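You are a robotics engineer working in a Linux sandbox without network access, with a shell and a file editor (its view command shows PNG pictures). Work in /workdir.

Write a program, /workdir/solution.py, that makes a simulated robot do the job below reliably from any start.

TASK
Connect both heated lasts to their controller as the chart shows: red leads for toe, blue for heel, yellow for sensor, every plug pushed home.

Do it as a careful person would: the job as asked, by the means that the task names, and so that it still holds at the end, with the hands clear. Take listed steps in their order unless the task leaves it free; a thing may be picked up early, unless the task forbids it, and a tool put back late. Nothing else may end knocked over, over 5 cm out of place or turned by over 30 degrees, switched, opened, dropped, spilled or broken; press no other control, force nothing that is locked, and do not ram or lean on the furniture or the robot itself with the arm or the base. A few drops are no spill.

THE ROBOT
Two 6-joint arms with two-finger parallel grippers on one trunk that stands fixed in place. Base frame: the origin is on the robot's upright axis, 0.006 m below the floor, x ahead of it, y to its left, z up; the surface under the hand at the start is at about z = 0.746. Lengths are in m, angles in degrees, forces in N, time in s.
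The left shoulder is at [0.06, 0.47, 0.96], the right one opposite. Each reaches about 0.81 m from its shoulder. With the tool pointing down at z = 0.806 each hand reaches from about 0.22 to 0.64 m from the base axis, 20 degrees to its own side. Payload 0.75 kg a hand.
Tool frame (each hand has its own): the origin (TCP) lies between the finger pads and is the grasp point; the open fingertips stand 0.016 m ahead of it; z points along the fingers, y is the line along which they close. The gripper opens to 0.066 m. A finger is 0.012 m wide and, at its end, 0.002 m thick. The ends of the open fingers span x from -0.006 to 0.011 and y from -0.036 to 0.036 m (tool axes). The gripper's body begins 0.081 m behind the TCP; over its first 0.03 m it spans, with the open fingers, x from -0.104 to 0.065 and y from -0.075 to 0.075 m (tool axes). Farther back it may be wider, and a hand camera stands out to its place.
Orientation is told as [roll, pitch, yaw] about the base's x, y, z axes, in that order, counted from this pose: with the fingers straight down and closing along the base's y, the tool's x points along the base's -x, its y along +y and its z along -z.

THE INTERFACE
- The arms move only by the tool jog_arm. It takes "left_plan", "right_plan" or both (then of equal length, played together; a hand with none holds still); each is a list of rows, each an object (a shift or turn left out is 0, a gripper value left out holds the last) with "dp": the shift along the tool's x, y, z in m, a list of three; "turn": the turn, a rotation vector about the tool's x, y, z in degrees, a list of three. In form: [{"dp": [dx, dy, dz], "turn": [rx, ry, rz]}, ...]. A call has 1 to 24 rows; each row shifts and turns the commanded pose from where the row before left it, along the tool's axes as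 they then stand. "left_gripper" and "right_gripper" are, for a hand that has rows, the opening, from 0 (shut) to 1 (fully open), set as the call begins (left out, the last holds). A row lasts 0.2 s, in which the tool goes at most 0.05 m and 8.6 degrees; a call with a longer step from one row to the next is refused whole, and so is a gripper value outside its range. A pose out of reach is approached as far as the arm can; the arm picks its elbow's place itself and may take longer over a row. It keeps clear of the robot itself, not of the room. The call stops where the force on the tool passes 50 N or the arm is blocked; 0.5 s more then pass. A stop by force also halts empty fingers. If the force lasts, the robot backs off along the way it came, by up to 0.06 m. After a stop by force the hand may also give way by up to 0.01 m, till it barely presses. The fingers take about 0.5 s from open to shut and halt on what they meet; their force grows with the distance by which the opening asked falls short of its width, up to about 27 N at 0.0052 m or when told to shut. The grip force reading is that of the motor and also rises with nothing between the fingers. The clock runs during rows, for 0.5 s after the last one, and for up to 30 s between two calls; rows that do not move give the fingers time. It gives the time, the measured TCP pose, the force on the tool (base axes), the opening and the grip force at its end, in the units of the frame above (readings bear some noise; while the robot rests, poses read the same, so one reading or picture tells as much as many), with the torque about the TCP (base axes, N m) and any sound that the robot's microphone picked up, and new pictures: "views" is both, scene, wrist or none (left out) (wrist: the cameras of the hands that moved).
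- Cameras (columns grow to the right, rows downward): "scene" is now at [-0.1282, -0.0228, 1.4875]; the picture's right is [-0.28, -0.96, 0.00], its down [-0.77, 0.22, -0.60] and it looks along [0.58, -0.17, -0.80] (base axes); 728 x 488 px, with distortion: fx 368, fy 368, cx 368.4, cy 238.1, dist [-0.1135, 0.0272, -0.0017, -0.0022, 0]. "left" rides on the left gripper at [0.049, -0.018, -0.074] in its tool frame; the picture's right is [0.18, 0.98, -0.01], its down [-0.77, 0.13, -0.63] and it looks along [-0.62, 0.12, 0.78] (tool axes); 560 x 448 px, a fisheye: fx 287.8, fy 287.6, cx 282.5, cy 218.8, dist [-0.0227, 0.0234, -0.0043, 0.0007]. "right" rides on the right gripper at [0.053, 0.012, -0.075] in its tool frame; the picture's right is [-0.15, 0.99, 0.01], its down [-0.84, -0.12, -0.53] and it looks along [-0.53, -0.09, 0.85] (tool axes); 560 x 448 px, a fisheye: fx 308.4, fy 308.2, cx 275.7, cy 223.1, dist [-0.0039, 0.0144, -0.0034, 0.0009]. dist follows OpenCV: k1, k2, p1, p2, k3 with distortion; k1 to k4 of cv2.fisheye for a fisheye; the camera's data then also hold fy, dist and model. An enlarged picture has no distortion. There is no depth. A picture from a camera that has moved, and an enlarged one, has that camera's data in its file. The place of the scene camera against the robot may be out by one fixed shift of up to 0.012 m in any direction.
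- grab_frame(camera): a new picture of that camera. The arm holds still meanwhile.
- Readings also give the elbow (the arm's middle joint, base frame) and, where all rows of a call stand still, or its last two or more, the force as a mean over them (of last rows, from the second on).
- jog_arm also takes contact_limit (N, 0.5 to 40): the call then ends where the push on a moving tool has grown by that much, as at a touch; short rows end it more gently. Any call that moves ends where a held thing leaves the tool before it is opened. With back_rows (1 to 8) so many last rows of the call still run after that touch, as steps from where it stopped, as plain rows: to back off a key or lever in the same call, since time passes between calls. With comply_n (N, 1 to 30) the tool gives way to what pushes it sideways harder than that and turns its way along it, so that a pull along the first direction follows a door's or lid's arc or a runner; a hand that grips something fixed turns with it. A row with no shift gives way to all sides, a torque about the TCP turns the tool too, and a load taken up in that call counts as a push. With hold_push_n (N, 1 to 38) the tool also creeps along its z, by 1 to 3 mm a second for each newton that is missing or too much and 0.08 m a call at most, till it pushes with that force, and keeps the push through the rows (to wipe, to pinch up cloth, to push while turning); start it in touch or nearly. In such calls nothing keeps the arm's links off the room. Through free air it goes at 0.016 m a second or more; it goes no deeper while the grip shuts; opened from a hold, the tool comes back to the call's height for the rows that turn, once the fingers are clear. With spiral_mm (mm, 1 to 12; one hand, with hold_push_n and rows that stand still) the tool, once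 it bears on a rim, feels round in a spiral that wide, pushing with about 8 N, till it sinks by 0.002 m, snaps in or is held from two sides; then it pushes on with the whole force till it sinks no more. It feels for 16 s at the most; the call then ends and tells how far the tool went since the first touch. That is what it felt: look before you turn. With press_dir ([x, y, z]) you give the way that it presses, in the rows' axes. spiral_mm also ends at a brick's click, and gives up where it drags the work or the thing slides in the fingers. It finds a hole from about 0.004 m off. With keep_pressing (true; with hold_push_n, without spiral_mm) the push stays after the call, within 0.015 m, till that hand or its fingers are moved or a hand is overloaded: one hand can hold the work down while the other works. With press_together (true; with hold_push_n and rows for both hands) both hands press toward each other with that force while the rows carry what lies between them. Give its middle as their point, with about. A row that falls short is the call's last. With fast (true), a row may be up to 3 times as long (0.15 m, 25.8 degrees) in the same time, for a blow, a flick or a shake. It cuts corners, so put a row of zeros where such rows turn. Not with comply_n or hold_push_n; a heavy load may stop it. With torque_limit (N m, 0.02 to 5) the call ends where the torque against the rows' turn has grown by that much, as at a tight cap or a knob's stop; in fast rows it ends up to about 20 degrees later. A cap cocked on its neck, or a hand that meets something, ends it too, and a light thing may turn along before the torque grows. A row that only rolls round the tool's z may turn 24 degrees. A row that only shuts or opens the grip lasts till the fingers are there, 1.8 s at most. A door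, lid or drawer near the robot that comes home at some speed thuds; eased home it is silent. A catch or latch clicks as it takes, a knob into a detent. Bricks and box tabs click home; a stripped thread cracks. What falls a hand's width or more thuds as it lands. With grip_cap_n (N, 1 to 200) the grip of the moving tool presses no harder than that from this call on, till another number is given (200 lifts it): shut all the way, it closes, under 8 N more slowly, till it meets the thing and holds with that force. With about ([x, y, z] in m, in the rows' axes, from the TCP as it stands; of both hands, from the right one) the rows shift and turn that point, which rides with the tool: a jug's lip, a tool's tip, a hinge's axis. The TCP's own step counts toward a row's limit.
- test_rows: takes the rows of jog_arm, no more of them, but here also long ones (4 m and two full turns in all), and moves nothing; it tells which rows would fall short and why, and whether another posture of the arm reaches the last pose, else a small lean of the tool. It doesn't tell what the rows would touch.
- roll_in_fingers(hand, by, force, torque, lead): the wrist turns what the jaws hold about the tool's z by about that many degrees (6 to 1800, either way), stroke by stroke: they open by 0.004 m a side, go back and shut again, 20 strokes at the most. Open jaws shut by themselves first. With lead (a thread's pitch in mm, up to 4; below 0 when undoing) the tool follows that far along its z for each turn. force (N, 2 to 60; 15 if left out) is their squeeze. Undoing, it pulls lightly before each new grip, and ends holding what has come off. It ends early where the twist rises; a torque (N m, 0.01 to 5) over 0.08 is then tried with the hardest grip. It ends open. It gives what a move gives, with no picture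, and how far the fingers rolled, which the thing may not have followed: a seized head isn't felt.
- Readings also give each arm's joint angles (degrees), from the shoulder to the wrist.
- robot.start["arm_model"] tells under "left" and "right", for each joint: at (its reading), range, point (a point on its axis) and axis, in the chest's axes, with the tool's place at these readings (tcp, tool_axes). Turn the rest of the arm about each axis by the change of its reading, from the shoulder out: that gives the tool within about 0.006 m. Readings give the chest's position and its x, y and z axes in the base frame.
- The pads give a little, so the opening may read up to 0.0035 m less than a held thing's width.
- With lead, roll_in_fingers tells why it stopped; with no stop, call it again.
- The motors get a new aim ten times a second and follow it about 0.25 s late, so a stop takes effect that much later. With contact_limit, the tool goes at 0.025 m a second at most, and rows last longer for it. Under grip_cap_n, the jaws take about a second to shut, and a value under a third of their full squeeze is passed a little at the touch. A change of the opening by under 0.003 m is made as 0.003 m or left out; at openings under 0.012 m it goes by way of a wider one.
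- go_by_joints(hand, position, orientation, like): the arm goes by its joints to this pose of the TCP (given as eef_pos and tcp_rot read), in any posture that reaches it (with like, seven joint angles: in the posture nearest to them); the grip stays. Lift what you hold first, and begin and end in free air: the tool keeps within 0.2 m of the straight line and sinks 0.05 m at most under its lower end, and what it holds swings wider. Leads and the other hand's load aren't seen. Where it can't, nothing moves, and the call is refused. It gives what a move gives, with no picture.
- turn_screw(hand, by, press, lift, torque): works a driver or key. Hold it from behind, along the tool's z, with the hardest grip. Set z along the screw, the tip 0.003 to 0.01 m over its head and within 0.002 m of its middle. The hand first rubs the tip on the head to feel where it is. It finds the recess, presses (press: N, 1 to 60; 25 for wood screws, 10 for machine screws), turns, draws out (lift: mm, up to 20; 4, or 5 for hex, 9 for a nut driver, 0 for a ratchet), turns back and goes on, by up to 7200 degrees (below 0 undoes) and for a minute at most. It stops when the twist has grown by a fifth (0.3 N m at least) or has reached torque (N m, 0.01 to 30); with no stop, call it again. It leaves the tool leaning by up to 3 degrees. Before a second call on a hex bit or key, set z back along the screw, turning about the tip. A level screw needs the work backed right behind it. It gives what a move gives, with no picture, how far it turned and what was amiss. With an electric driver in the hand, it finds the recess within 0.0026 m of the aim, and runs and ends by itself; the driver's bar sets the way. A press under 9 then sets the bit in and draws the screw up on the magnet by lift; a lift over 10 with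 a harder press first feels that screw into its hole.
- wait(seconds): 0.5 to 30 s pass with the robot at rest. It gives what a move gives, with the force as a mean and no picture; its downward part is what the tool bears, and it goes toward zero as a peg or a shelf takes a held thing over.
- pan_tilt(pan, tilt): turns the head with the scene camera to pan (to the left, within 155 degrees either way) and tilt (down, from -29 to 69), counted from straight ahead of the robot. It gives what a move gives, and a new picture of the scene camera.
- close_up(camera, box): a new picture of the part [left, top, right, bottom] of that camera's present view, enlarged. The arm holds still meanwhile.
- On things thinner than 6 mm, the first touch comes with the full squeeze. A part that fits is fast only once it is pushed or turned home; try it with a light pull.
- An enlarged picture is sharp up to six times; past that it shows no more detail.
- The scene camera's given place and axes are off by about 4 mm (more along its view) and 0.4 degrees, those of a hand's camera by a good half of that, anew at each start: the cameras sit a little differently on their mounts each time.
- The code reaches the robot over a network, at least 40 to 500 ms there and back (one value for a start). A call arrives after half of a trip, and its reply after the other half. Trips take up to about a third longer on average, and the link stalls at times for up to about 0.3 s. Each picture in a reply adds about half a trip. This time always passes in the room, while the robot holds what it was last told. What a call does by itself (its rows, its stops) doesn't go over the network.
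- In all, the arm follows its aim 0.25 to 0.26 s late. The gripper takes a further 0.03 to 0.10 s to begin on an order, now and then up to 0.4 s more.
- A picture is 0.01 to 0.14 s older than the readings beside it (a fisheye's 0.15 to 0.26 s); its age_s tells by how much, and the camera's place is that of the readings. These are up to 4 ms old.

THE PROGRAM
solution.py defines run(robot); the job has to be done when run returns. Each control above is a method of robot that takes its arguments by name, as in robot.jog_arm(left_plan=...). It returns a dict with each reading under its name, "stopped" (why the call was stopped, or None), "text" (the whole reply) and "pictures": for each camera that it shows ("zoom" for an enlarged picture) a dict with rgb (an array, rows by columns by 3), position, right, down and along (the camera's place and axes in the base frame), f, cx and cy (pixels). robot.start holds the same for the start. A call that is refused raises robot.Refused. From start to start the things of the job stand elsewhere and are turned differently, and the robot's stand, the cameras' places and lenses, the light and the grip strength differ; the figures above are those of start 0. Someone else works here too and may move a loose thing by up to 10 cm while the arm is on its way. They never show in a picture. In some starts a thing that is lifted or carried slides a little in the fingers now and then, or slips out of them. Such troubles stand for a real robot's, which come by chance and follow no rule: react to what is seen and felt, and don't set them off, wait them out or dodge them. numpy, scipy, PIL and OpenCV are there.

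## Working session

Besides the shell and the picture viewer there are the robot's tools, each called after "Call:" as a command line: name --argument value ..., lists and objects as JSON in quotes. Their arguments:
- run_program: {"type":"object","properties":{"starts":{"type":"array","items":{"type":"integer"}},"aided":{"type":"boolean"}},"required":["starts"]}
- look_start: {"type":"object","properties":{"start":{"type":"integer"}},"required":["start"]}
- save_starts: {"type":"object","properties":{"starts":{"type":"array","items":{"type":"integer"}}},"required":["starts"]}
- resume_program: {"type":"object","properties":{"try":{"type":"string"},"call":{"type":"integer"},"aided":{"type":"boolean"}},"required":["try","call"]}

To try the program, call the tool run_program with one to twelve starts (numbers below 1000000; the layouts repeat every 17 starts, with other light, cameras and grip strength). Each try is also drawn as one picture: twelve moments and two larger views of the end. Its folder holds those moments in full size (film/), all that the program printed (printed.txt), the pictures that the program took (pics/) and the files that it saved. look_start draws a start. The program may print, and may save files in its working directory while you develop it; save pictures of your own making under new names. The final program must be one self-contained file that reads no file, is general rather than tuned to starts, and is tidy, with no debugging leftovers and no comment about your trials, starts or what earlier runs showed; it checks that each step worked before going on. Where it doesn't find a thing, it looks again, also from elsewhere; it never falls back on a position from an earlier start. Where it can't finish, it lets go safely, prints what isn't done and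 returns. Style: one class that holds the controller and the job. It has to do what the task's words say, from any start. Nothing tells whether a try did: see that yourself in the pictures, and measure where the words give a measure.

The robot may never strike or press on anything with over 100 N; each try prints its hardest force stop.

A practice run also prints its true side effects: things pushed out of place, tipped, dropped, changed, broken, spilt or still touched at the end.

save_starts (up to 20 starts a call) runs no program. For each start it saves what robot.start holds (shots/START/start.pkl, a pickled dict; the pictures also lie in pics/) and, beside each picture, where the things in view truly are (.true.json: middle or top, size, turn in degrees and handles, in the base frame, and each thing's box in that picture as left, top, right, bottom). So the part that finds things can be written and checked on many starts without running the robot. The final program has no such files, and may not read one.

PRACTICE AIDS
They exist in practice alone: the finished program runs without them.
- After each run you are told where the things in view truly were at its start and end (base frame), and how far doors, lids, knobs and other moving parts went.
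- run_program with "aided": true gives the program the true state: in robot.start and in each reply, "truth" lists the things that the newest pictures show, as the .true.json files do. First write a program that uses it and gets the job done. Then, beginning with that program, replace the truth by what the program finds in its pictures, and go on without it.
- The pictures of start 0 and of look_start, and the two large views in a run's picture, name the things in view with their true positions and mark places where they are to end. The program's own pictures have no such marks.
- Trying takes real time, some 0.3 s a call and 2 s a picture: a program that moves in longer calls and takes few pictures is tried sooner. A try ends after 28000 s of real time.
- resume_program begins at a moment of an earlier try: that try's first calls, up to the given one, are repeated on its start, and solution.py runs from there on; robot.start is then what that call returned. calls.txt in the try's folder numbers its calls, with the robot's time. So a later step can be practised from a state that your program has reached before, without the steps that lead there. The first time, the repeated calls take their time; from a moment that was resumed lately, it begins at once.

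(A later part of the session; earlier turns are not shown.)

```bash
cd /workdir && sed -n 521,1020p solution.py
```

```text
    ridge = tint - cv2.GaussianBlur(tint, (0, 0), 4)
    return np.clip(ridge / 0.15, 0, 1) * np.clip((tint - 0.15) / 0.3, 0, 1)


def find_plugs(view, colour, level, scale, allowed):
    """Plugs that lie on the bench in a top view, as poses, the likeliest first."""
    camera = camera_pose(view)
    tint = np.clip((layers(view)[colour] - 0.15) / 0.25, 0, 1)
    light = layers(view)["light"]
    dark = np.clip(1.5 - 2 * light / (cv2.morphologyEx(light, cv2.MORPH_CLOSE, np.ones((15, 15))) + 0.02), 0, 1)
    dark = cv2.GaussianBlur(dark * (1 - 0.7 * tint), (0, 0), 1)
    cable = cv2.dilate(cable_map(view, colour), np.ones((3, 3)))
    spots = np.argwhere(cv2.blur(tint, (10, 10))[::2, ::2] > 0.65)[:, ::-1] * 2
    if not len(spots):
        return []
    places = on_plane(camera, rays(view, spots), 2, level)
    keep = allowed(places)
    spots, places = spots[keep], places[keep]
    yaws = np.radians(np.arange(0, 360, 6))

    def mean(image, along, across):
        offsets = np.add.outer(along, 1j * np.array(across)).ravel() * scale * np.exp(1j * yaws)[:, None]
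        u = np.clip(spots[:, 0, None, None] - np.round(offsets.imag).astype(int), 0, image.shape[1] - 1)
        v = np.clip(spots[:, 1, None, None] - np.round(offsets.real).astype(int), 0, image.shape[0] - 1)
        return image[v, u].mean(2)

    body = mean(tint, [-11, -4, 4, 11], [-5, 0, 5]) - 0.5 * mean(tint, [-22, 22], [-9, 9])
    score = (np.maximum(body, 0) ** 2 * (0.2 + mean(dark, [-21, -19, -17], [-1.5, 1.5]))
             * (0.2 + mean(cable, np.arange(-43, -26, 4), [0])))
    found = []
    while len(score) and score.max() > 0.45:
        k, n = np.unravel_index(np.argmax(score), score.shape)
        weight = np.maximum(score - 0.88 * score[k, n], 0) * (np.cos(yaws - yaws[n]) > 0.9)
        weight[np.linalg.norm(places - places[k], axis=1) > 0.008] = 0
        yaw = np.angle(weight.sum(0) @ np.exp(1j * yaws))
        found.append(pose(np.average(places, 0, weight.sum(1)), turn(2, yaw)))
        score[np.all(np.abs(apply(inverse(found[-1]), places)) < [0.022, 0.011, 1], axis=1)] = 0
    return found


def cable_start(plug, scale):
    """Where the cable leaves a plug and the way it heads there, as complex numbers x + iy."""
    return complex(*apply(plug, [-(BODY[0] + BOOT_LENGTH) * scale, 0, 0])[:2]), -complex(*unit(plug[:2, 0]))


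def trace_cable(view, support, start, way):
    """Beam search along a cable; each step holds its places, headings, costs and parents."""
    origin = complex(view["position"][0] + view["cy"] / 1000, view["position"][1] + view["cx"] / 1000)
    bends = np.radians([0, -5, 5, -11, 11, -20, 20, -40, 40])
    places = start + 1j * way * np.arange(-4, 5) * 0.001
    steps = [(places, np.full(9, way), np.arange(-4, 5) ** 2 * 0.1, None)]
    for _ in range(int(1.2 * CABLE / TRACE_STEP)):
        places, ways, costs, _ = steps[-1]
        ways = (ways[:, None] * np.exp(1j * bends)).ravel()
        places = np.repeat(places, len(bends)) + TRACE_STEP * ways
        pixels = (origin - places) * 1000
        costs = (costs[:, None] + np.minimum(5 * bends ** 2, 1.6)).ravel()
        costs += 1 - sample(support, np.c_[pixels.imag, pixels.real], 0.4)
        cells = (np.round(pixels.real / 2) * 2000 + np.round(pixels.imag / 2)) * 100 + np.round(np.angle(ways) * 7)
        order = np.argsort(costs)
        best = order[np.sort(np.unique(cells[order], return_index=True)[1])[:700]]
        steps.append((places[best], ways[best], costs[best], best // len(bends)))
    return steps


def cable_course(steps, end=None):
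    """The cheapest traced course, to a given cable end if there is one, and its cost per step."""
    def costs(n):
        places, ways, cost, _ = steps[n]
        if end is None:
            return cost
        return cost + np.abs(places - end[0]) / 0.002 + 3 * np.abs(ways + end[1]) ** 2

    whole = int(CABLE / TRACE_STEP)
    last = whole if end is None else min(range(int(0.8 * whole), len(steps)), key=lambda n: costs(n).min())
    k = np.argmin(costs(last))
    cost, course = costs(last)[k] / last, []
    for places, _, _, parents in steps[last:0:-1]:
        course.append(places[k])
        k = parents[k]
    return np.array(course[::-1]), cost


def partner(socket):
    """The socket that the chart joins to this one."""
    return socket + 3 if socket % 6 < 3 else socket - 3


def wound_heading(plug, course, socket):
    """A plug's heading, counted on along its cable from the way that this will leave the other socket."""
    start = 0.75 * np.pi * np.sign(partner(socket) - socket)
    return np.unwrap([start, *heading(np.diff(course[::-4], axis=0)), heading(plug[:3, 0])])[-1]


def pair_ends(view, colour, ends):
    """Groups cable ends of one colour into leads, each with its cable's course in the top view."""
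    covered = np.maximum.reduce([layers(view)[other] for other in COLOURS]) > 0.3
    covered[int(view["cy"] + (view["position"][0] - DECK_SHADOW) * 1000):] = True
    support = np.maximum(cable_map(view, colour), 0.45 * covered)
    traces = [trace_cable(view, support, *end.start) for end in ends]
    links = []
    for i, j in itertools.permutations(range(len(ends)), 2):
        course, cost = cable_course(traces[i], ends[j].start)
        if None not in (ends[i].socket, ends[j].socket):
            cost = -1 if ends[i].socket == partner(ends[j].socket) else 1
        links.append((cost, i, j, course))
    pairs, singles, free = [], {}, set(range(len(ends)))
    for i, end in enumerate(ends):
        course, cost = cable_course(traces[i])
        if cost < 0.6 or end.socket is not None:
            singles[i] = ([end], course)
    for cost, i, j, course in sorted(links, key=lambda link: link[0]):
        too_many = len(pairs) + len(free & set(singles)) > 2 and {i, j} <= set(singles)
        if cost < (0.9 if too_many else 0.55) and {i, j} <= free:
            free -= {i, j}
            pairs.append(([ends[i], ends[j]], course))
    for i in sorted(free & set(singles)):
        shared = [np.mean(np.abs(singles[i][1][:, None] - course).min(1) < 0.004) for _, course in pairs]
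        if max(shared, default=0) < 0.6 or ends[i].socket is not None:
            pairs.append(singles[i])
    return pairs


def lift_course(course, ends, eye, bench):
    """Points on top of a cable, from its course in the top view; it rises toward a filled socket."""
    along = np.arange(len(course)) * TRACE_STEP
    rise = np.zeros(len(course))
    for end, distance in zip(ends, (along, along[::-1])):
        if end.socket is not None:
            rise = np.maximum(rise, (SOCKET_HEIGHT - 0.002) * ease(1 - distance / 0.14))
    points = np.c_[course.real, course.imag, np.full(len(course), bench + BODY[2])]
    return points + (eye - points) * ((rise - 0.0025) / (eye[2] - bench))[:, None]


def seek_cable(pic, colour, camera, handle, eye):
    """The shift from where a cable seemed, from the eye, to lie on the bench to where a close picture shows it.

    Its place and its width in the picture tell how high it stands along that line of sight.
    """
    sight = eye - handle[:3, 3]
    rise, aside = np.mgrid[0:0.05:0.002, -0.012:0.0121:0.0005].reshape(2, -1)
    shifts = np.outer(rise, sight / sight[2]) + np.outer(aside, handle[:3, 1])
    piece = apply(handle, [[x, 0, CABLE_RADIUS - BODY[2]] for x in (-0.002, 0, 0.002)])
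    points = apply(inverse(camera), piece + shifts[:, None])
    across = CABLE_RADIUS * unit(np.cross(points, handle[:3, 0] @ camera[:3, :3]))
    tint = np.clip(layers(pic)[colour] / 0.2 - 0.5, 0, 1)
    inside, beside = (np.mean([sample(tint, project(pic, points + k * across)) for k in ks], (0, 2))
                      for ks in ((-0.8, 0, 0.8), (-1.3, 1.3)))
    best = np.argmax(inside - beside / 2 - 25 * np.abs(aside) - 2 * rise)
    return shifts[best] if inside[best] - beside[best] / 2 > 0.55 else None


def lead_points(lead, taken):
    """Points on top of a lead, each with the cost of touching it, but for the end that is to be taken."""
    course = lead.course
    if any(end is taken for end in lead.ends):
        course = course[25:] if taken is lead.ends[0] else course[:-25]
    top = np.array([[x, y, 1] for x in (-1, -0.5, 0, 0.5, 1) for y in (-1, 1)] + [[-1.5, 0, 0.5], [1.7, 0, 0.4]]) * BODY
    plugs = [apply(end.plug, top) for end in lead.ends if end is not taken and end.seen]
    return np.concatenate([np.insert(course, 3, 1.5, 1)] + [np.insert(points, 3, 3, 1) for points in plugs])


def other_things(view, leads, bench, panel):
    """Points on the coloured things that belong to no lead, each with the cost of touching it."""
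    tint = np.maximum.reduce([layers(view)[colour] for colour in COLOURS]).astype(np.float32)
    blobs = cv2.morphologyEx(tint, cv2.MORPH_TOPHAT, np.ones((41, 41))) > 0.25
    blobs = cv2.morphologyEx(blobs.astype(np.uint8), cv2.MORPH_OPEN, np.ones((9, 9)))
    spots = np.argwhere(blobs[::4, ::4])[:, ::-1] * 4
    if not len(spots):
        return np.zeros((0, 4))
    points = on_plane(camera_pose(view), rays(view, spots), 2, bench + 0.012)
    local = apply(inverse(panel), points)
    points = points[(local[:, 0] > BENCH_FRONT) & ((local[:, 0] < -0.015) | (local[:, 1] > 0.45))]
    for end in (end for lead in leads for end in lead.ends if end.seen):
        points = points[np.any(np.abs(apply(inverse(end.plug), points)) > [0.023, 0.019, 1], axis=1)]
    return np.insert(np.r_[points, points + [0, 0, 0.014]], 3, 4.5, 1)


# ---------------------------------------------------------------- arms

def forward(shoulder, q):
    """The tool's pose and the arm's Jacobian at six joint angles."""
    waist = turn(2, q[0])
    elbow = shoulder + waist @ turn(1, q[1]) @ UPPER_ARM
    forearm = waist @ turn(1, q[1] + q[2] - np.pi / 2)
    wrist = elbow + forearm[:, 0] * FOREARM
    bent = forearm @ turn(0, q[3]) @ turn(1, q[4])
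    tcp = wrist + bent[:, 0] * HAND
    axes = np.array([waist[:, 2], waist[:, 1], waist[:, 1], forearm[:, 0], bent[:, 1], bent[:, 0]])
    levers = tcp - np.array([shoulder, shoulder, elbow, wrist, wrist, wrist])
    return pose(tcp, bent @ turn(0, q[5]) @ turn(1, np.pi / 2)), np.c_[np.cross(axes, levers), axes].T


def backward(shoulder, tool):
    """The joint angles for a pose of the tool, elbow up."""
    wrist = tool[:3, 3] - HAND * tool[:3, 2] - shoulder
    upper, crook = np.linalg.norm(UPPER_ARM), np.arctan2(UPPER_ARM[0], UPPER_ARM[2])
    span = np.clip(np.linalg.norm(wrist), 0.05, upper + FOREARM - 1e-4)
    waist = np.arctan2(wrist[1], wrist[0])
    lean = (np.arctan2(np.hypot(*wrist[:2]), wrist[2]) - crook
            - np.arccos((upper ** 2 + span ** 2 - FOREARM ** 2) / (2 * upper * span)))
    elbow = np.pi + crook - np.arccos((upper ** 2 + FOREARM ** 2 - span ** 2) / (2 * upper * FOREARM))
    m = (turn(2, waist) @ turn(1, lean + elbow - np.pi / 2)).T @ tool[:3, :3] @ turn(1, -np.pi / 2)
    return np.array([waist, lean, elbow, np.arctan2(m[1, 0], -m[2, 0]), np.arccos(np.clip(m[0, 0], -1, 1)),
                     np.arctan2(m[0, 1], m[0, 2])])


def true_tool(shoulder, q, errors):
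    """Where the tool truly is when the joints read q."""
    return forward(shoulder + errors[:3], q + errors[3:9] + errors[9:15] * forward(shoulder, q)[1][2])[0]


def row_count(start, end):
    """How many rows at full speed lie between two poses."""
    step = untwist(inverse(start) @ end)
    return max(np.linalg.norm(step[:3]) / 0.03, np.linalg.norm(step[3:]) / np.radians(7))


def spare_reach(shoulder, wrists):
    """How much farther the wrist could go from these places."""
    out, up = np.linalg.norm((wrists - shoulder)[..., :2], axis=-1), (wrists - shoulder)[..., 2]
    lowest_elbow = turn(1, MOST_LEAN) @ UPPER_ARM
    leaning = (out > lowest_elbow[0]) & (up * lowest_elbow[0] < out * lowest_elbow[2])
    spare = np.where(leaning, FOREARM - np.hypot(out - lowest_elbow[0], up - lowest_elbow[2]), 1)
    return np.minimum(np.minimum(spare, 0.602 - np.hypot(out, up)), out - 0.12)


@functools.cache
def hand_points(opening):
    """Points on the surface of the hand, in the tool's frame."""
    def block(xs, ys, zs):
        return np.stack(np.meshgrid(xs, ys, zs), -1).reshape(-1, 3)

    parts = [block([-0.034, 0, 0.034], np.linspace(-0.075, 0.075, 7), [-0.086, -0.108]),
             block([0.045, 0.066], [-0.028, 0, 0.028], [-0.067, -0.085]),
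             block([-0.06, -0.085, -0.112], [-0.022, 0.022], [-0.103, -0.14]),
             block([-0.035, 0.035], [-0.035, 0.035], [-0.14, -0.2])]
    for t in np.linspace(0, 1, 6):
        wide, out = 0.005 + 0.023 * t, opening / 2 + 0.002 + 0.021 * t
        parts.append(block([-wide, 0, wide], [-out, out], [FINGERTIP - 0.066 * t]))
    return np.concatenate(parts)


def near_finger(pic, mount, opening):
    """The corners, in a hand camera's picture, of the finger that hides one side of a held plug."""
    side = np.sign(mount[1, 3])
    corners = [[x, side * (opening / 2 + y + out), z] for x, y, z in FINGER_EDGE for out in (0, 0.02)]
    return project(pic, apply(inverse(mount), corners))


def grip_pose(lean, roll, above, scale):
    """The tool's pose in a lying plug's frame.

    The fingers lean toward the pin, the hand is rolled about the plug, and the lowest corner
    of the open fingertips is that far above the plug's underside.
    """
    axes = turn(0, roll) @ turn(1, -lean) @ FINGERS_DOWN
    drop = np.abs(axes[2, :2]) @ [0.006, OPENING / 2 + 0.002]
    return pose([0.002, 0, above + drop - BODY[2] * scale] - axes[:, 2] * FINGERTIP, axes)


def way_up(tool):
    """The most nearly upright direction that runs between the fingers."""
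    return unit([0, 0, 1] - tool[2, 1] * tool[:3, 1])


def way_out(tool):
    """The direction, back and up, in which the open fingers leave a plug."""
    return unit(0.8 * way_up(tool) - tool[:3, 2])


def squared(plug):
    """A plug's pose (tool frame) once flat pads have closed on it, and the angle by which it is rolled from that."""
    axis, across = unit(plug[:3, 0] * [1, 0, 1]), np.array([0, np.sign(plug[1, 1]), 0])
    up = np.cross(axis, across)
    return pose(plug[:3, 3] * [1, 0, 1], np.c_[axis, across, up]), np.arctan2(plug[:3, 1] @ up, plug[:3, 1] @ across)


def box_clearance(points, boxes):
    """The least distance of points from boxes given by two corners; below zero inside one."""
    beyond = np.maximum(boxes[:, 0] - points[..., None, :], points[..., None, :] - boxes[:, 1])
    return (np.linalg.norm(np.maximum(beyond, 0), axis=-1) + np.minimum(beyond.max(-1), 0)).min((-1, -2))


def ease(t):
    t = np.clip(t, 0, 1)
    return t * t * (3 - 2 * t)


# How far along and how far aside the tool is at even steps of an arc.
PROGRESS = ease(np.linspace(-0.095, 1.095, 31))
BULGE = ease(np.linspace(0, 3.33, 31)) * ease(np.linspace(3.33, 0, 31))


def arcs(shoulder, start, goal):
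    """Ways of the tool between two poses that bulge by various shifts and never flip the wrist."""
    first, last = backward(shoulder, start), backward(shoulder, goal)
    even = first + np.outer(PROGRESS, last - first)
    line = [pose(start[:3, 3] + s * (goal - start)[:3, 3], forward(shoulder, q)[0][:3, :3])
            for s, q in zip(PROGRESS, even)]
    for x, z in itertools.product(np.arange(-0.12, 0.07, 0.02), np.arange(0, 0.19, 0.02)):
        shift = np.array([x, 0, z])
        tools = np.array([pose(b * shift) @ tool for b, tool in zip(BULGE, line)])
        spare = spare_reach(shoulder, tools[:, :3, 3] - HAND * tools[:, :3, 2])
        qs = np.array([backward(shoulder, tool) for tool in tools])
        if np.abs(np.diff(qs, axis=0)).max() > 0.6 or qs[:, 4].min() < 0.14 or np.abs(qs).max() > 3:
            tools = np.array([forward(shoulder, q)[0] for q in np.c_[qs[:, :3], even[:, 3:]]])
        yield SimpleNamespace(shift=shift, tools=tools, spare=spare)


# ---------------------------------------------------------------- the job

class Wiring:
    """Drives the two arms and plugs the six leads in."""

    def __init__(self, robot):
        self.robot, self.state = robot, robot.start
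        self.setbacks = (RuntimeError, robot.Refused)
        self.lenses = dict(robot.start["pictures"])
        self.arms = {hand: SimpleNamespace(
            shoulder=np.add(robot.start["chest position"], robot.start["arm_model"][hand]["point"][1]),
            mount=inverse(self.read_pose(hand)) @ camera_pose(self.lenses[hand]),
            errors=np.zeros(len(ERROR_WIDTHS)), bias=np.zeros(6), stiction=STICTION.copy(),
            command=None, held=None, cant=0.0) for hand in HANDS}
        self.panel = self.scale = self.row = self.bench = None
        self.filled = {}  # the sockets with a plug in them, and how far it stands out
        self.rolls = {}  # how each of those plugs is turned about its pin
        self.home = set()  # the sockets whose plug has snapped in
        self.sounds = collections.Counter()
        self.attempts = collections.Counter()
        self.tried = []
        self.clutter = np.zeros((0, 4))
        self.reach_costs = {}

    # ------------------------------------------------------------ where the hands are

    def note(self, reply):
        """Keeps the readings of a reply and counts the plugs heard to snap in or pop out."""
        self.state = reply
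        for line in reply["text"].splitlines():
            if line.startswith("heard"):
                self.sounds.update({sound: line.count(sound) for sound in ("snap", "pop")})

    def read_pose(self, hand):
        axes = Rotation.from_euler("xyz", self.state[f"{hand}_tcp_rot"], degrees=True).as_matrix()
        return pose(self.state[f"{hand}_eef_pos"], axes @ FINGERS_DOWN)

    def read_joints(self, hand):
        return backward(self.arms[hand].shoulder, self.read_pose(hand))

    def holds_plug(self, hand):
        return self.state[f"{hand}_opening"] > 0.008

    def true_shoulder(self, hand):
        return self.arms[hand].shoulder + self.arms[hand].errors[:3]

    def tool(self, hand):
        """Where the tool truly is, by its readings and what has been learnt of their errors."""
        arm = self.arms[hand]
        return true_tool(arm.shoulder, self.read_joints(hand), arm.errors)

    def mount(self, hand):
        return self.arms[hand].mount @ twist(self.arms[hand].errors[15:])

    def camera(self, hand):
        return self.tool(hand) @ self.mount(hand)

    def joints_for(self, hand, tool):
        """What the joints read when the tool truly has that pose."""
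        shoulder, errors = self.true_shoulder(hand), self.arms[hand].errors
        q = backward(shoulder, tool) - errors[3:9]
        return q - errors[9:15] * forward(shoulder, q)[1][2]

    # ------------------------------------------------------------ moving

    def send(self, hand, path, opening=None):
        """Plays motor aims, one a row; raises RuntimeError if the arm is stopped on the way."""
        arm = self.arms[hand]
        aims = [arm.command]
        for q in np.unwrap([arm.command, *path], axis=0)[1:]:
            size = row_count(forward(arm.shoulder, aims[-1])[0], forward(arm.shoulder, q)[0])
            size = max(size, 4 * np.abs(q - aims[-1]).max())
            aims.extend(np.linspace(aims[-1], q, int(size / 1.15) + 2)[1:])
        aims.append(aims[-1])
        poses = [forward(arm.shoulder, q)[0] for q in aims]
        steps = [untwist(inverse(a) @ b) for a, b in itertools.pairwise(poses)]
        grip = {} if opening is None else {f"{hand}_gripper": opening / FULL_OPENING}
        for first in range(0, len(steps), 24):
            rows = [{"dp": x[:3].tolist(), "turn": np.degrees(x[3:]).tolist()} for x in steps[first:first + 24]]
            self.note(self.robot.jog_arm(**{f"{hand}_plan": rows}, **grip))
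            arm.command = aims[first + len(rows)]
            if self.state["stopped"]:
                arm.command = self.aim(hand, self.read_joints(hand), 0)
                raise RuntimeError(self.state["stopped"])

    def aim(self, hand, q, way):
        """The motor aims that bring the soft, sticky joints to q when they move that way."""
        arm = self.arms[hand]
        return q + SAG * forward(arm.shoulder, q)[1][2] + arm.bias + arm.stiction * way

    def follow(self, hand, poses, pace=1.0, opening=None, learn=True):
        """Moves through true poses of the tool, easing in and out, and learns from what it misses by."""
        arm = self.arms[hand]
        path = np.unwrap([self.read_joints(hand)] + [self.joints_for(hand, tool) for tool in poses], axis=0)
        marks = np.cumsum([0] + [row_count(a, b) + 1e-6 for a, b in itertools.pairwise([self.tool(hand), *poses])])
        legs = int(marks[-1] / pace / 18) + 1
        count = int(marks[-1] / pace / legs) + 5
        speeds = np.minimum(np.minimum(np.arange(1, count + 1) / 3, np.arange(count, 0, -1) / 5), 1)
        shares = speeds / speeds.sum()
        for leg in range(legs):
            places = (leg + np.r_[0, np.cumsum(shares)]) * marks[-1] / legs
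            qs = np.stack([np.interp(places, marks, angles) for angles in path.T], 1)
            ways = np.clip(np.diff(qs, axis=0) / shares[:, None] / np.radians(0.04), -1, 1)
            self.send(hand, [self.aim(hand, q, way) for q, way in zip(qs, [ways[0], *ways])], opening)
        miss = path[-1] - self.read_joints(hand)
        if learn and np.abs(miss[:3]).max() < np.radians(1.2):
            miss = np.clip(miss, -0.008, 0.008)
            miss[:3] *= np.abs(path[-1] - path[0])[:3] > np.radians(0.15)
            arm.bias += (0.35 if pace < 0.5 else 0.15) * miss
            if pace < 0.5:
                arm.stiction = np.clip(arm.stiction + 0.05 * miss * ways[-1], 0.75 * STICTION, 1.35 * STICTION)

    def move(self, hand, tool, learn=True):
        self.follow(hand, [tool], 0.4, learn=learn)

    def grip(self, hand, opening):
        self.send(hand, [self.arms[hand].command] * 3, opening)

    def relax(self, hand):
        """Takes the push off the joints."""
        self.send(hand, np.linspace(self.arms[hand].command, self.aim(hand, self.read_joints(hand), 0), 5)[1:])

    def pinch(self, hand):
        """Shuts the fingers, easing off first if the hand bears on something, and gives their opening."""
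        if np.linalg.norm(self.state[f"{hand}_force"]) > 18:
            self.relax(hand)
        self.grip(hand, 0)
        return self.state[f"{hand}_opening"]

    def push(self, hand, force, point, axes):
        """Aims the motors so that a point of the tool presses with that force while the tool keeps these axes."""
        q, shoulder = self.read_joints(hand), self.true_shoulder(hand)
        tool = pose(apply(self.tool(hand), point) + 0.003 * unit(force) - axes @ point, axes)
        ahead = self.joints_for(hand, tool)
        lag = forward(shoulder, backward(shoulder, tool))[1].T @ np.r_[force, np.cross(axes @ point, force)] / STIFFNESS
        aim = self.aim(hand, ahead, np.clip((ahead - q) / np.radians(0.1), -1, 1))
        lag *= min((MOST_LAG - (aim - q)[0] * np.sign(lag[0])) / abs(lag[0]), 1)
        self.send(hand, np.linspace(self.arms[hand].command, aim + lag, 4)[1:])

    def clearance(self, points):
        """The least distance of points from the equipment, the plugs in it and the robot's deck."""
        plugs = [PLUGGED + [0, self.row[socket], 0] for socket in self.filled]
        return np.minimum(box_clearance(apply(inverse(self.panel), points), np.array([*UNITS, *plugs])),
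                          box_clearance(points, DECK))

    def travel(self, hand, goal, opening=None, anchor=None, margin=0.025):
        """Goes to a pose over an arc that clears the equipment and the leads and keeps a plugged lead slack."""
        shoulder, held = self.true_shoulder(hand), self.arms[hand].held
        shape = np.r_[hand_points(OPENING), [apply(np.eye(4) if held is None else held, [0.028, 0, 0])]]

        def lack(room, wanted):
            ends = np.minimum(np.where(PROGRESS < 0.5, room[0], room[-1]), wanted)
            return np.max(ends + (wanted - ends) * BULGE ** 2 - room)

        def cost(arc):
            points = np.array([apply(tool, shape) for tool in arc.tools])
            slack = 0 if anchor is None else lack(CABLE - np.linalg.norm(arc.tools[:, :3, 3] - anchor, axis=1), 0.03)
            return (np.linalg.norm(arc.shift * [1.5, 1.5, 1]) + 30 * lack(self.clearance(points), margin)
                    + 10 * lack(points[..., 2].min(1) - self.bench, 0.085 if held is None else 0.06)
                    + 40 * lack(arc.spare, 0.005) + 5 * slack)

        best = min(arcs(shoulder, self.tool(hand), goal), key=cost)
        self.follow(hand, best.tools[1:], 1 if held is None else 0.8, opening)

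    def park(self, hand):
        """Takes the hand to its own side, clear of the work and out of the head camera's view of it."""
        arm, parked = self.arms[hand], pose(PARKED[hand], FINGERS_DOWN)
        if self.panel is not None:
            self.travel(hand, parked)
        self.note(self.robot.go_by_joints(hand=hand, position=list(PARKED[hand]), orientation=[0, 0, 0],
                                          like=[0, -20, 0, 110, 0, 90, 0]))
        arm.command = backward(arm.shoulder, parked)

    # ------------------------------------------------------------ looking

    def picture(self, camera):
        return self.robot.grab_frame(camera=camera)["pictures"][camera]

    def close_up(self, camera, points):
        """An enlarged picture that holds these points of the camera's frame."""
        pixels = project(self.lenses[camera], points)
        size = np.array(self.lenses[camera]["rgb"].shape[1::-1])
        low = np.clip(pixels.min(0), 0, size - 60)
        high = np.clip(pixels.max(0), low + 60, size)
        return self.robot.close_up(camera=camera, box=[int(x) for x in (*low, *high)])["pictures"]["zoom"]

    def look_at(self, hand, point, wide=0.3):
        """An enlarged picture round a point of the tool's frame."""
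        middle = apply(inverse(self.mount(hand)), point)
        return self.close_up(hand, middle + wide * middle[2] * np.array([[1, 1, 0], [-1, -1, 0]]))
```

```bash
cd /workdir && sed -n 1021,1420p solution.py
```

```text
    def turn_head(self, pan, tilt):
        self.state = self.robot.pan_tilt(pan=pan, tilt=tilt)
        self.lenses["scene"] = self.state["pictures"]["scene"]

    def bench_pictures(self):
        """Enlarged pictures of the left, middle and right of the bench."""
        to_camera = inverse(camera_pose(self.lenses["scene"]))
        return [self.close_up("scene", apply(to_camera, [[0.2, left, 0.74], [0.2, right, 0.74],
                                                         [0.7, left, 0.8], [0.7, right, 0.8]]))
                for left, right in ((0.6, 0.15), (0.2, -0.28), (-0.22, -0.66))]

    def find_panel(self):
        """Finds the row of sockets, turning the head if the first view does not show enough of it."""
        for pan, tilt in ((-4, 50), (6, 46), (-14, 46), (-4, 56)):
            self.turn_head(pan, tilt)
            pics = self.bench_pictures()
            marks = [(k, camera_pose(pic)[:3, :3] @ rays(pic, pixel)[0])
                     for pic in pics for k, pixel in ring_marks(pic)]
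            found = marks and fit_panel(np.array(pics[0]["position"]), *map(np.array, zip(*marks)), 0.782)
            if found and len(found[2]) >= 9:
                self.panel, self.scale = found[:2]
                self.row = socket_row(self.scale)
                self.bench = self.panel[2, 3] - SOCKET_HEIGHT * self.scale
                return
        raise RuntimeError("the sockets were not found")

    def calibrate(self, hand):
        """Looks at the sockets from several postures to learn how the arm's readings are off."""
        arm, sightings = self.arms[hand], {}
        side = np.sign(arm.shoulder[1])
        views = ((0.25, 40, 0, 0), (0.1, 45, 25, 45), (0.07, 50, 10, -40), (0.27, 25, -15, -45), (0.24, 30, 5, 60),
                 (0.12, 35, 30, 0), (0.26, 50, -20, 10), (0.2, 45, 20, -20), (0.14, 50, 15, 20), (0.28, 40, 20, 30))

        def residuals(errors):
            mount = arm.mount @ twist(errors[15:])
            return np.ravel([untwist(inverse(place) @ true_tool(arm.shoulder, q, errors) @ mount @ seen)
                             / [0.0012, 0.001, 0.001, 0.005, 0.03, 0.006] for q, seen, place in sightings.values()])

        for view in 2 * views:
            y, lean, roll, spin = view
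            lean, roll, spin = np.radians([lean, -side * roll, side * spin])
            axes = turn(0, roll) @ turn(1, -lean) @ FINGERS_DOWN @ turn(2, spin)
            tool = self.panel @ pose([-0.04, side * y, 0.02], axes) @ pose([0, 0, -0.09])
            room = self.clearance(apply(tool, hand_points(FULL_OPENING)))
            tool = pose(self.panel[:3, 0] * min(room - 0.05, 0)) @ tool
            if len(sightings) == 6 or view in sightings or not np.isfinite(self.posture_cost(hand, tool)):
                continue
            with contextlib.suppress(*self.setbacks):
                self.travel(hand, tool, FULL_OPENING, margin=0.045)
            pic, pivot = self.picture(hand), [0, side * y, 0]
            camera = match_rings(pic, inverse(self.panel) @ self.camera(hand), self.row)
            if camera is None:
                continue
            camera, shares = fit_rings(pic, camera, self.row, self.scale, pivot, [0.01, 0.01, 0.01, 0.05, 0.08, 0.05])
            if (shares > 0.4).sum() >= 3:
                middle = pose([0, np.average(self.row, weights=shares ** 2), 0])
                sightings[view] = (self.read_joints(hand), inverse(camera) @ middle, self.panel @ middle)
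                for cut in (80, 25, 8, 4):
                    arm.errors = robust_fit(residuals, arm.errors, ERROR_WIDTHS, cut, 1)
        self.withdraw(hand)
        if len(sightings) < 2:
            raise RuntimeError(f"the {hand} hand's camera did not find the sockets")

    def socket_pose(self, socket):
        """The pose of a plug that is home in that socket."""
        return self.panel @ pose([-BODY[0] * self.scale, self.row[socket], 0])

    def loose_plugs(self, view, colour):
        """The plugs of a colour that lie before or beside the equipment."""
        def in_front(places):
            local = apply(inverse(self.panel), places)
            return (local[:, 0] < -0.004) | ((np.abs(local[:, 1]) > 0.45) & (local[:, 0] < 0.1))

        return find_plugs(view, colour, self.bench + BODY[2] * self.scale, self.scale, in_front)

    def hand_view(self, hand, place, reach):
        level = self.bench + BODY[2] * self.scale
        return top_view([self.picture(hand)], [self.camera(hand)], level, place - reach, place + reach)

    def check_sockets(self, pics):
        """Sees which of the plugs put in are still there, and which has come loose if one was heard to."""
        bare, seen = set(), {}
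        for pic in pics:
            for k, pixel in ring_marks(pic):
                spot = on_plane(inverse(self.panel) @ camera_pose(pic), rays(pic, pixel), 0)[0]
                bare |= {n for n in range(k, 12, 3) if np.hypot(spot[1] - self.row[n], spot[2]) < 0.004}
        for socket in self.filled:
            views = [(pic, inverse(camera_pose(pic)) @ self.socket_pose(socket)) for pic in pics]
            pic, plug = min(views, key=lambda v: abs(project(v[0], v[1][:3, 3])[0] - v[0]["rgb"].shape[1] / 2))
            out = standoff(pic, COLOURS[socket % 3], plug, self.scale)
            if out is not None and socket not in bare:
                seen[socket] = out
            elif out is None and socket in bare & self.home:
                self.home.remove(socket)
                self.sounds["pop"] -= 1
        moved = sorted(self.home, key=lambda socket: self.filled[socket] - seen.get(socket, 1))
        self.home = set(moved[max(self.sounds.pop("pop", 0), 0):])
        self.filled = {n: seen.get(n, out) for n, out in self.filled.items() if n in seen or n in self.home}
        self.reach_costs = {}

    def survey(self, thorough):
        """The leads as they lie now; if thorough, the hands also look where the head cannot."""
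        pics = self.bench_pictures()
        self.check_sockets(pics)
        view = top_view(pics, [camera_pose(pic) for pic in pics], self.bench + BODY[2] * self.scale,
                        (0.14, -0.68), (0.72, 0.62))
        plugs = {colour: self.loose_plugs(view, colour) for colour in COLOURS}
        leads = self.join_ends(view, plugs)
        if thorough:
            self.search(plugs, [lead.course[-1] for lead in leads if not lead.ends[1].seen])
            leads = self.join_ends(view, plugs)
        self.clutter = other_things(view, leads, self.bench, self.panel)
        return leads

    def search(self, plugs, hints):
        """Adds the plugs that the hands' cameras find, first where the cables lead and then along the bench."""
        for along in [apply(inverse(self.panel), hint)[1] for hint in hints] + [0.35, 0.1, -0.1, -0.35]:
            if sum(map(len, plugs.values())) + len(self.filled) >= 12:
                return
            x, y, _ = apply(self.panel, [-0.2, along, 0])
            hand = HANDS[int(y < 0)]
            tool = pose([np.clip(x, 0.27, 0.42), y, self.bench + 0.19], turn(1, 0.45) @ FINGERS_DOWN)
            if np.isfinite(self.posture_cost(hand, tool)):
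                with contextlib.suppress(*self.setbacks):
                    self.travel(hand, tool, FULL_OPENING)
                view = self.hand_view(hand, tool[:3, 3], 0.2)
                for colour, known in plugs.items():
                    known += [plug for plug in self.loose_plugs(view, colour)
                              if all(np.linalg.norm((plug - other)[:3, 3]) > 0.018 for other in known)]
                self.withdraw(hand)

    def join_ends(self, view, plugs):
        """Pairs loose plugs and filled sockets into leads by following the cables; a hidden end is guessed."""
        leads, eye = [], view["position"]
        for k, colour in enumerate(COLOURS):
            ends = [SimpleNamespace(plug=plug, socket=None, seen=True, start=cable_start(plug, self.scale))
                    for plug in plugs[colour]]
            for socket in set(self.filled) & set(range(k, 12, 3)):
                plug = self.socket_pose(socket)
                shown = pose(eye + (plug[:3, 3] - eye) * view["f"] / 1000 / (eye[2] - plug[2, 3]), plug[:3, :3])
                ends.append(SimpleNamespace(plug=plug, socket=socket, seen=True, start=cable_start(shown, self.scale)))
            for pair, trace in pair_ends(view, colour, ends):
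                course = lift_course(trace, pair, eye, self.bench)
                shown = sample(cable_map(view, colour), project(view, apply(inverse(camera_pose(view)), course)))
                if len(pair) == 1:
                    guess = pose(course[-1], turn(2, np.angle(trace[-1] - trace[-8]))) @ pose([0.022, 0, 0.0025])
                    pair.append(SimpleNamespace(plug=guess, socket=None, seen=False))
                leads.append(SimpleNamespace(colour=colour, ends=pair, course=course,
                                             shown=ndimage.uniform_filter1d(shown, 5) > 0.6))
        return leads

    # ------------------------------------------------------------ planning

    def posture_cost(self, hand, tool, opening=OPENING, give=0.0):
        """How awkward a pose of the tool is; infinite if it is out of reach or touches something."""
        spare = spare_reach(self.true_shoulder(hand), apply(tool, [0, 0, -HAND]))
        if spare + give < 0.003:
            return np.inf
        points = apply(tool, hand_points(opening))
        body, finger_room = points[:-FINGER_POINTS], self.clearance(points[-FINGER_POINTS:])
        room = min(self.clearance(body), finger_room + 0.004)
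        q = np.degrees(self.joints_for(hand, tool))
        twisted = max(abs(q[3]), abs(q[5]))
        if (finger_room < 0 or room + give < 0.005 or body[:, 2].min() + 2 * give < self.bench + 0.018
                or twisted > 168 + 2000 * give or not 10 < q[4] < 122):
            return np.inf
        return (max(1 - spare / 0.02, 0) ** 2 * 2 + max(1 - room / 0.015, 0) * 1.5
                + max(twisted - 155, 0) / 10 + max(22 - q[4], 0) / 12)

    def best_roll(self, hand, socket, held, give=0.0):
        """The cost and the roll about the pin with which a plug held so is best put in."""
        lever = self.row[socket] - apply(inverse(self.panel), self.arms[hand].shoulder)[1]
        options = []
        for roll in np.sign(lever) * np.radians([0, 10, 20, 28, 35, 42]):
            tool = self.socket_pose(socket) @ pose(axes=turn(0, roll)) @ inverse(held)
            cost = max(self.posture_cost(hand, pose(-self.panel[:3, 0] * back) @ tool, 0.016, give)
                       for back in (0.002, 0.045))
            options.append((cost + (roll / 0.6) ** 2 + 4 * max(abs(lever) - 0.35, 0), roll))
        return min(options)

    @staticmethod
    def crowding(tool, things):
        """The cost of what the hand would touch or, worse, catch between its fingers."""
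        things = things[things[:, 2] > apply(tool, hand_points(OPENING))[:, 2].min()]
        local = apply(inverse(tool), things[:, :3])
        depth = np.clip(FINGERTIP - local[:, 2], 0, None)
        aside = np.maximum(np.abs(local[:, 0]) - 0.006 - 0.3 * depth, local[:, 2] - FINGERTIP)
        beyond = np.abs(local[:, 1]) - OPENING / 2
        touched = np.minimum(np.maximum(aside, beyond - 0.002 - 0.32 * depth), box_clearance(local[:, None], PALM))
        costs = np.maximum(things[:, 3] * ease(1 - touched / 0.004), 9 * ease(1 - np.maximum(aside, beyond) / 0.004))
        return np.max(costs, initial=0)

    def grasp_cost(self, hand, tool, things):
        """The cost of coming down to a grasp among these things."""
        cost = 0
        for up in (0, 0.012, 0.03):
            cost = max(cost, self.posture_cost(hand, pose(up * way_up(tool)) @ tool))
            if not np.isfinite(cost):
                return cost
        return cost + self.crowding(tool, things)

    def repeats(self, kind, handle):
        """The cost of trying a kind of step at a place where it has been tried before."""
        return 3 * sum(step.kind == kind and np.linalg.norm((step.handle - handle)[:3, 3]) < 0.015
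                       for step in self.tried)

    def tries(self, kind, socket, hands=HANDS):
        return sum(step.kind == kind and step.socket == socket and step.hand in hands for step in self.tried)

    def plan_direct(self, plug, course, socket, things, ways=((0, 0.0015), (-10, 0.0005), (10, 0.0005), (0, 0.0055))):
        """The cheapest hand and grasp that take a plug from where it lies straight into its socket.

        A wrist never turns the pin past its own shoulder; going the other way round would loop the cable.
        """
        best, wound = SimpleNamespace(cost=np.inf), wound_heading(plug, course, socket)
        loops = {hand: abs(wound - heading(plug[:3, 3] - self.arms[hand].shoulder)) > np.pi for hand in HANDS}
        for hand, lean in itertools.product(HANDS, (15, 20, 25, 30, 35, 40, 44)):
            if (hand, lean, socket) not in self.reach_costs:
                held = inverse(grip_pose(np.radians(lean), 0, 0.0015, self.scale))
                self.reach_costs[hand, lean, socket] = self.best_roll(hand, socket, held)[0] + ((lean - 32) / 20) ** 2
            for roll, above in ways:
                cost = self.reach_costs[hand, lean, socket] + 6 * loops[hand] + abs(roll) / 10 + 1.2 * (above > 0.002)
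                if cost < best.cost:
                    grasp = grip_pose(*np.radians([lean, roll]), above, self.scale)
                    cost += sum(step.socket == socket and np.allclose(step.grasp, grasp) for step in self.tried)
                    cost += self.grasp_cost(hand, plug @ grasp, things)
                    if cost < best.cost:
                        best = SimpleNamespace(cost=cost, hand=hand, handle=plug, grasp=grasp)
        return best

    def any_grasps(self, handle, things, rolls, heights):
        """Per hand and way round, the cheapest grasp of a plug or cable, and that grasp unrolled."""
        grasps = {}
        for hand, flip, lean, roll, above in itertools.product(HANDS, (0, np.pi), (-15, 0, 15, 30, 42), rolls, heights):
            cost = (roll / 25) ** 2 + 60 * above + flip / 6 + abs(lean - 15) / 80
            least = grasps.get((hand, flip), (np.inf,))[0]
            if cost < least and (roll == 0 or above < 0.002):
                grasp, unrolled = (pose(axes=turn(2, flip)) @ grip_pose(*np.radians([lean, r]), above, self.scale)
                                   for r in (roll, 0))
                cost += self.grasp_cost(hand, handle @ grasp, things)
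                if cost < least:
                    grasps[hand, flip] = (cost, hand, grasp, unrolled)
        return list(grasps.values())

    def astray(self, point, socket):
        """The cost of leaving a plug far from its socket or among the other last's leads."""
        y, goal = apply(inverse(self.panel), point)[1], self.row[socket]
        return 8 * max(abs(y - goal) - 0.08, 0) + 20 * max(-y * np.sign(goal), 0)

    def overboard(self, course, shift, socket):
        """The cost of moving a free lead's end by so much that its stiff cable may push the other off the bench."""
        before, after = (np.maximum([BENCH_FRONT + 0.03 - x, -y - BENCH_SIDE], 0)
                         for x, y, _ in apply(inverse(self.panel), [course[-1], course[-1] + shift]))
        return 0 if partner(socket) in self.filled else 60 * np.maximum(after - before, 0).sum()

    def free_spots(self, near, things):
        """Places on the bench round a point, each with the cost of what lies there."""
        middle = apply(inverse(self.panel), near)[1]
        for x, y in itertools.product((-0.09, -0.125, -0.16, -0.2), middle + np.arange(-0.24, 0.25, 0.04)):
            spot = apply(self.panel, [x, y, (BODY[2] - SOCKET_HEIGHT) * self.scale])
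            if abs(y) < BENCH_SIDE - 0.06:
                gaps = np.linalg.norm(things[:, :2] - spot[:2], axis=1)
                yield spot, np.max(things[:, 3] * (2 - gaps / 0.02), initial=0) + 4 * np.linalg.norm(spot - near)

    def plan_transfer(self, handle, grasps, places, best):
        """The cheapest of these grasps and places, unless the best plan so far is cheaper."""
        for (first, hand, grasp, unrolled), (second, place) in itertools.product(grasps, places):
            if first + second < best.cost:
                swing = self.joints_for(hand, place @ unrolled) - self.joints_for(hand, handle @ grasp)
                cost = first + second + self.posture_cost(hand, place @ unrolled) + 0.3 * swing[5] ** 2
                if cost < best.cost:
                    best = SimpleNamespace(cost=cost, hand=hand, handle=handle, grasp=grasp, place=place)
        return best

    def plan_shift(self, plug, course, socket, things):
        """A grasp and a free place from which an awkwardly lying plug can then be taken properly."""
        places = []
        for (spot, cost), veer in itertools.product(self.free_spots(plug[:3, 3], things), (0, -0.8, 0.8)):
            outward, span = spot - course[len(course) // 2], np.linalg.norm(spot - course[-1])
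            place = pose(spot, turn(2, heading(outward) + veer))
            if partner(socket) not in self.filled or span < CABLE - 0.03:
                cost += (1.5 + 0.5 * abs(veer) + 10 * max(0.17 - span, 0) + self.astray(spot, socket)
                         + self.overboard(course, spot - plug[:3, 3], socket))
                places.append((cost + self.plan_direct(place, course, socket, things, [(0, 0.0015)]).cost, place))
        grasps = self.any_grasps(plug, things, (0, -12, 12, -22, 22, -32, 32), (0.001, 0.0055))
        return self.plan_transfer(plug, grasps, places, SimpleNamespace(cost=np.inf))

    def plan_drag(self, plug, course, shown, socket, things):
        """A grasp of the cable and a place to pull it to, for a plug that cannot be taken where it lies."""
        best = SimpleNamespace(cost=np.inf)
        things = things[cdist(things[:, :3], course).min(1) > 1e-6]
        flat = np.flatnonzero(shown & (course[:, 2] < self.bench + 0.007))
        snags = (cdist(course[:, :2], things[:, :2]).min(1, initial=1) < 0.005) & (partner(socket) in self.filled)
        for n in flat[(flat >= 5) & (flat < len(course) - 12)][:36:5]:
            ahead, tail = course[n - 3] - course[n + 3], np.linalg.norm(plug[:3, 3] - course[n])
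            handle = pose([*course[n, :2], self.bench + BODY[2] * self.scale], turn(2, heading(ahead)))
            grasps, places = self.any_grasps(handle, things, [0], [-0.001]), []
            for spot, cost in self.free_spots(course[n], things) if grasps else ():
                trail = plug[:3, 3] - spot
                slack = (len(course) - n) * TRACE_STEP - np.linalg.norm(spot - course[-1])
                if np.linalg.norm(trail) > tail + 0.035 and (partner(socket) not in self.filled or slack > 0.025):
                    place = pose(spot, turn(2, heading(trail)))
                    dragged = place @ pose([tail, 0, 0])
                    cost += (2.5 + self.repeats("drag", handle) + 8 * tail + self.astray(dragged[:3, 3], socket)
                             + 15 * abs((inverse(self.panel) @ dragged)[0, 3] + 0.13) + 3 * snags[n:-12].any()
                             + self.overboard(course, spot - course[n], socket))
                    if cost < best.cost:
                        then = self.plan_direct(dragged, course, socket, things, [(0, 0.0015)])
                        places.append((cost + min(then.cost, 4) / 2, place))
            best = self.plan_transfer(handle, grasps, places, best)
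        return best

    def plan_regrip(self, socket):
        """A grasp of a plug that is in its socket."""
        out, plans = self.filled.pop(socket), []
        plug = self.socket_pose(socket) @ pose([-out, 0, 0], turn(0, self.rolls[socket]))
        for hand, lean in itertools.product(HANDS, (20, 25, 30, 35, 40, 44)):
            grasp = grip_pose(np.radians(lean), 0, 0.0015, self.scale)
            cost = (min(self.posture_cost(hand, plug @ grasp, give=0.003), 8) + ((lean - 32) / 20) ** 2
                    + np.linalg.norm(plug[:3, 3] - self.arms[hand].shoulder) + self.tries("press", socket, [hand]) / 5)
            plans.append(SimpleNamespace(cost=cost, hand=hand, handle=plug, grasp=grasp, kind="press", socket=socket))
        self.filled[socket] = out
        return min(plans, key=lambda plan: plan.cost)

    def trailing_ways(self, step, socket, things):
        """Ways of the tool that lift a held lead and trail it down toward a socket, each with its cost."""
        near = [-0.19, self.row[socket] + 0.27 * np.sign(socket - partner(socket)), 0]
        for (spot, cost), share in itertools.product(self.free_spots(apply(self.panel, near), things), (0.8, 0.4, 0)):
            x, y, z = apply(inverse(self.panel), spot)
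            dx, dy = -0.14 - x, self.row[socket] - y
            way = [self.panel @ pose([x + t * dx, y + t * dy, z + height], turn(2, share * np.arctan2(dy, dx)))
                   @ step.grasp for t, height in ((0.5, 0.17), (0.2, CABLE + 0.05), (0.6, 0.25), (0.95, 0.11))]
            cost += 20 * np.hypot(x - near[0], y - near[1]) + 5 * (0.8 - share)
            yield (cost + sum(self.posture_cost(step.hand, tool) for tool in way)) / 3, way

    def plan_lift(self, socket, things):
        """A grasp of a begun lead's first plug, and a way that lifts the lead and ends at one of its two sockets."""
        first = partner(socket)
        if first not in self.filled or self.tries("lift", first) + self.tries("lift", socket) >= MOST_LIFTS:
            return SimpleNamespace(cost=np.inf)
        step = self.plan_regrip(first)
        goals = {first: 0, socket: self.best_roll(step.hand, socket, inverse(step.grasp))[0] / 3}
        cost, step.way, step.socket = min(((cost + extra, way, goal) for goal, extra in goals.items()
                                           for cost, way in self.trailing_ways(step, goal, things)),
                                          key=lambda option: option[0])
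        step.cost += cost + max(10 - 2.5 * self.tries("drag", socket), 4) + self.repeats("lift", step.handle)
        step.source = first
        return step

    def sockets_for(self, lead, leads):
        """Each loose end of a lead with the socket that the chart gives it."""
        def left_of(item):
            return apply(inverse(self.panel), item)[..., 1].mean()

        loose = sorted((end for end in lead.ends if end.socket is None), key=lambda end: -left_of(end.plug[:3, 3]))
        filled = [end.socket for end in lead.ends if end.socket is not None]
        if filled:
            return [(end, partner(filled[0])) for end in loose if partner(filled[0]) not in self.filled]
        k = COLOURS.index(lead.colour)
        free = [(n, n + 3) for n in (k, k + 6) if not {n, n + 3} & set(self.filled)]
        others = [left_of(other.course) for other in leads if other.colour == lead.colour and other is not lead]
        return list(zip(loose, free[0 if left_of(lead.course) > np.mean(others or [0]) else -1])) if free else []

    def waiting_ends(self, leads):
        """The loose ends with their sockets, each with a delay for moving it and a further one for plugging it in.

        A begun lead comes first, then the one nearest the sockets. A socket waits while another
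        plug lies under it, since that plug could no longer be reached. A lead's far end waits
        while its near end lies close to the sockets, since the cable would push that one closer.
        """
        places = [(end, apply(inverse(self.panel), end.plug[:3, 3]))
                  for lead in leads for end in lead.ends if end.socket is None and end.seen]
        under = [(end, y) for end, (x, y, _) in places if x > -0.07]
        for lead in leads:
            depths = np.minimum(-apply(inverse(self.panel), lead.course)[:, 0], 0.15)
            nearest = min(0.15, *(-apply(inverse(self.panel), end.plug[:3, 3])[0] for end in lead.ends))
            begun = any(end.socket is not None for end in lead.ends)
            close = [end for end in lead.ends if any(other is end for other, _ in under)]
            for end, socket in self.sockets_for(lead, leads):
                delay = 50 * (nearest + depths.mean()) + 0.7 * (3 <= socket < 9) + 4 * (not lead.ends[1].seen)
                delay = (-6 if begun else delay) + 1.5 * self.attempts[socket]
                wait = 24 * any(other is not end and abs(y - self.row[socket]) < 0.07 for other, y in under)
                if not any(other is end for other in close):
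                    delay, wait = delay + max(wait, 8 * len(close)), 0
                if self.attempts[socket] < MOST_ATTEMPTS:
                    yield delay, wait, lead, end, socket

    def choose(self, leads):
        """The next step: press a plug that is not home, else the cheapest move of a loose end."""
        for socket in set(self.filled) - self.home:
            if self.tries("press", socket) < MOST_PRESSES:
                return self.plan_regrip(socket)
        best, least = None, np.inf
        for delay, wait, lead, end, socket in sorted(self.waiting_ends(leads), key=lambda option: option[0]):
            things = np.concatenate([self.clutter] + [lead_points(other, end) for other in leads])
            order = slice(None, None, 1 if end is lead.ends[0] else -1)
            course, shown = lead.course[order], lead.shown[order]
            planners = (("direct", 0, lambda: self.plan_direct(end.plug, course, socket, things)),
                        ("shift", 2.5, lambda: self.plan_shift(end.plug, course, socket, things)),
```

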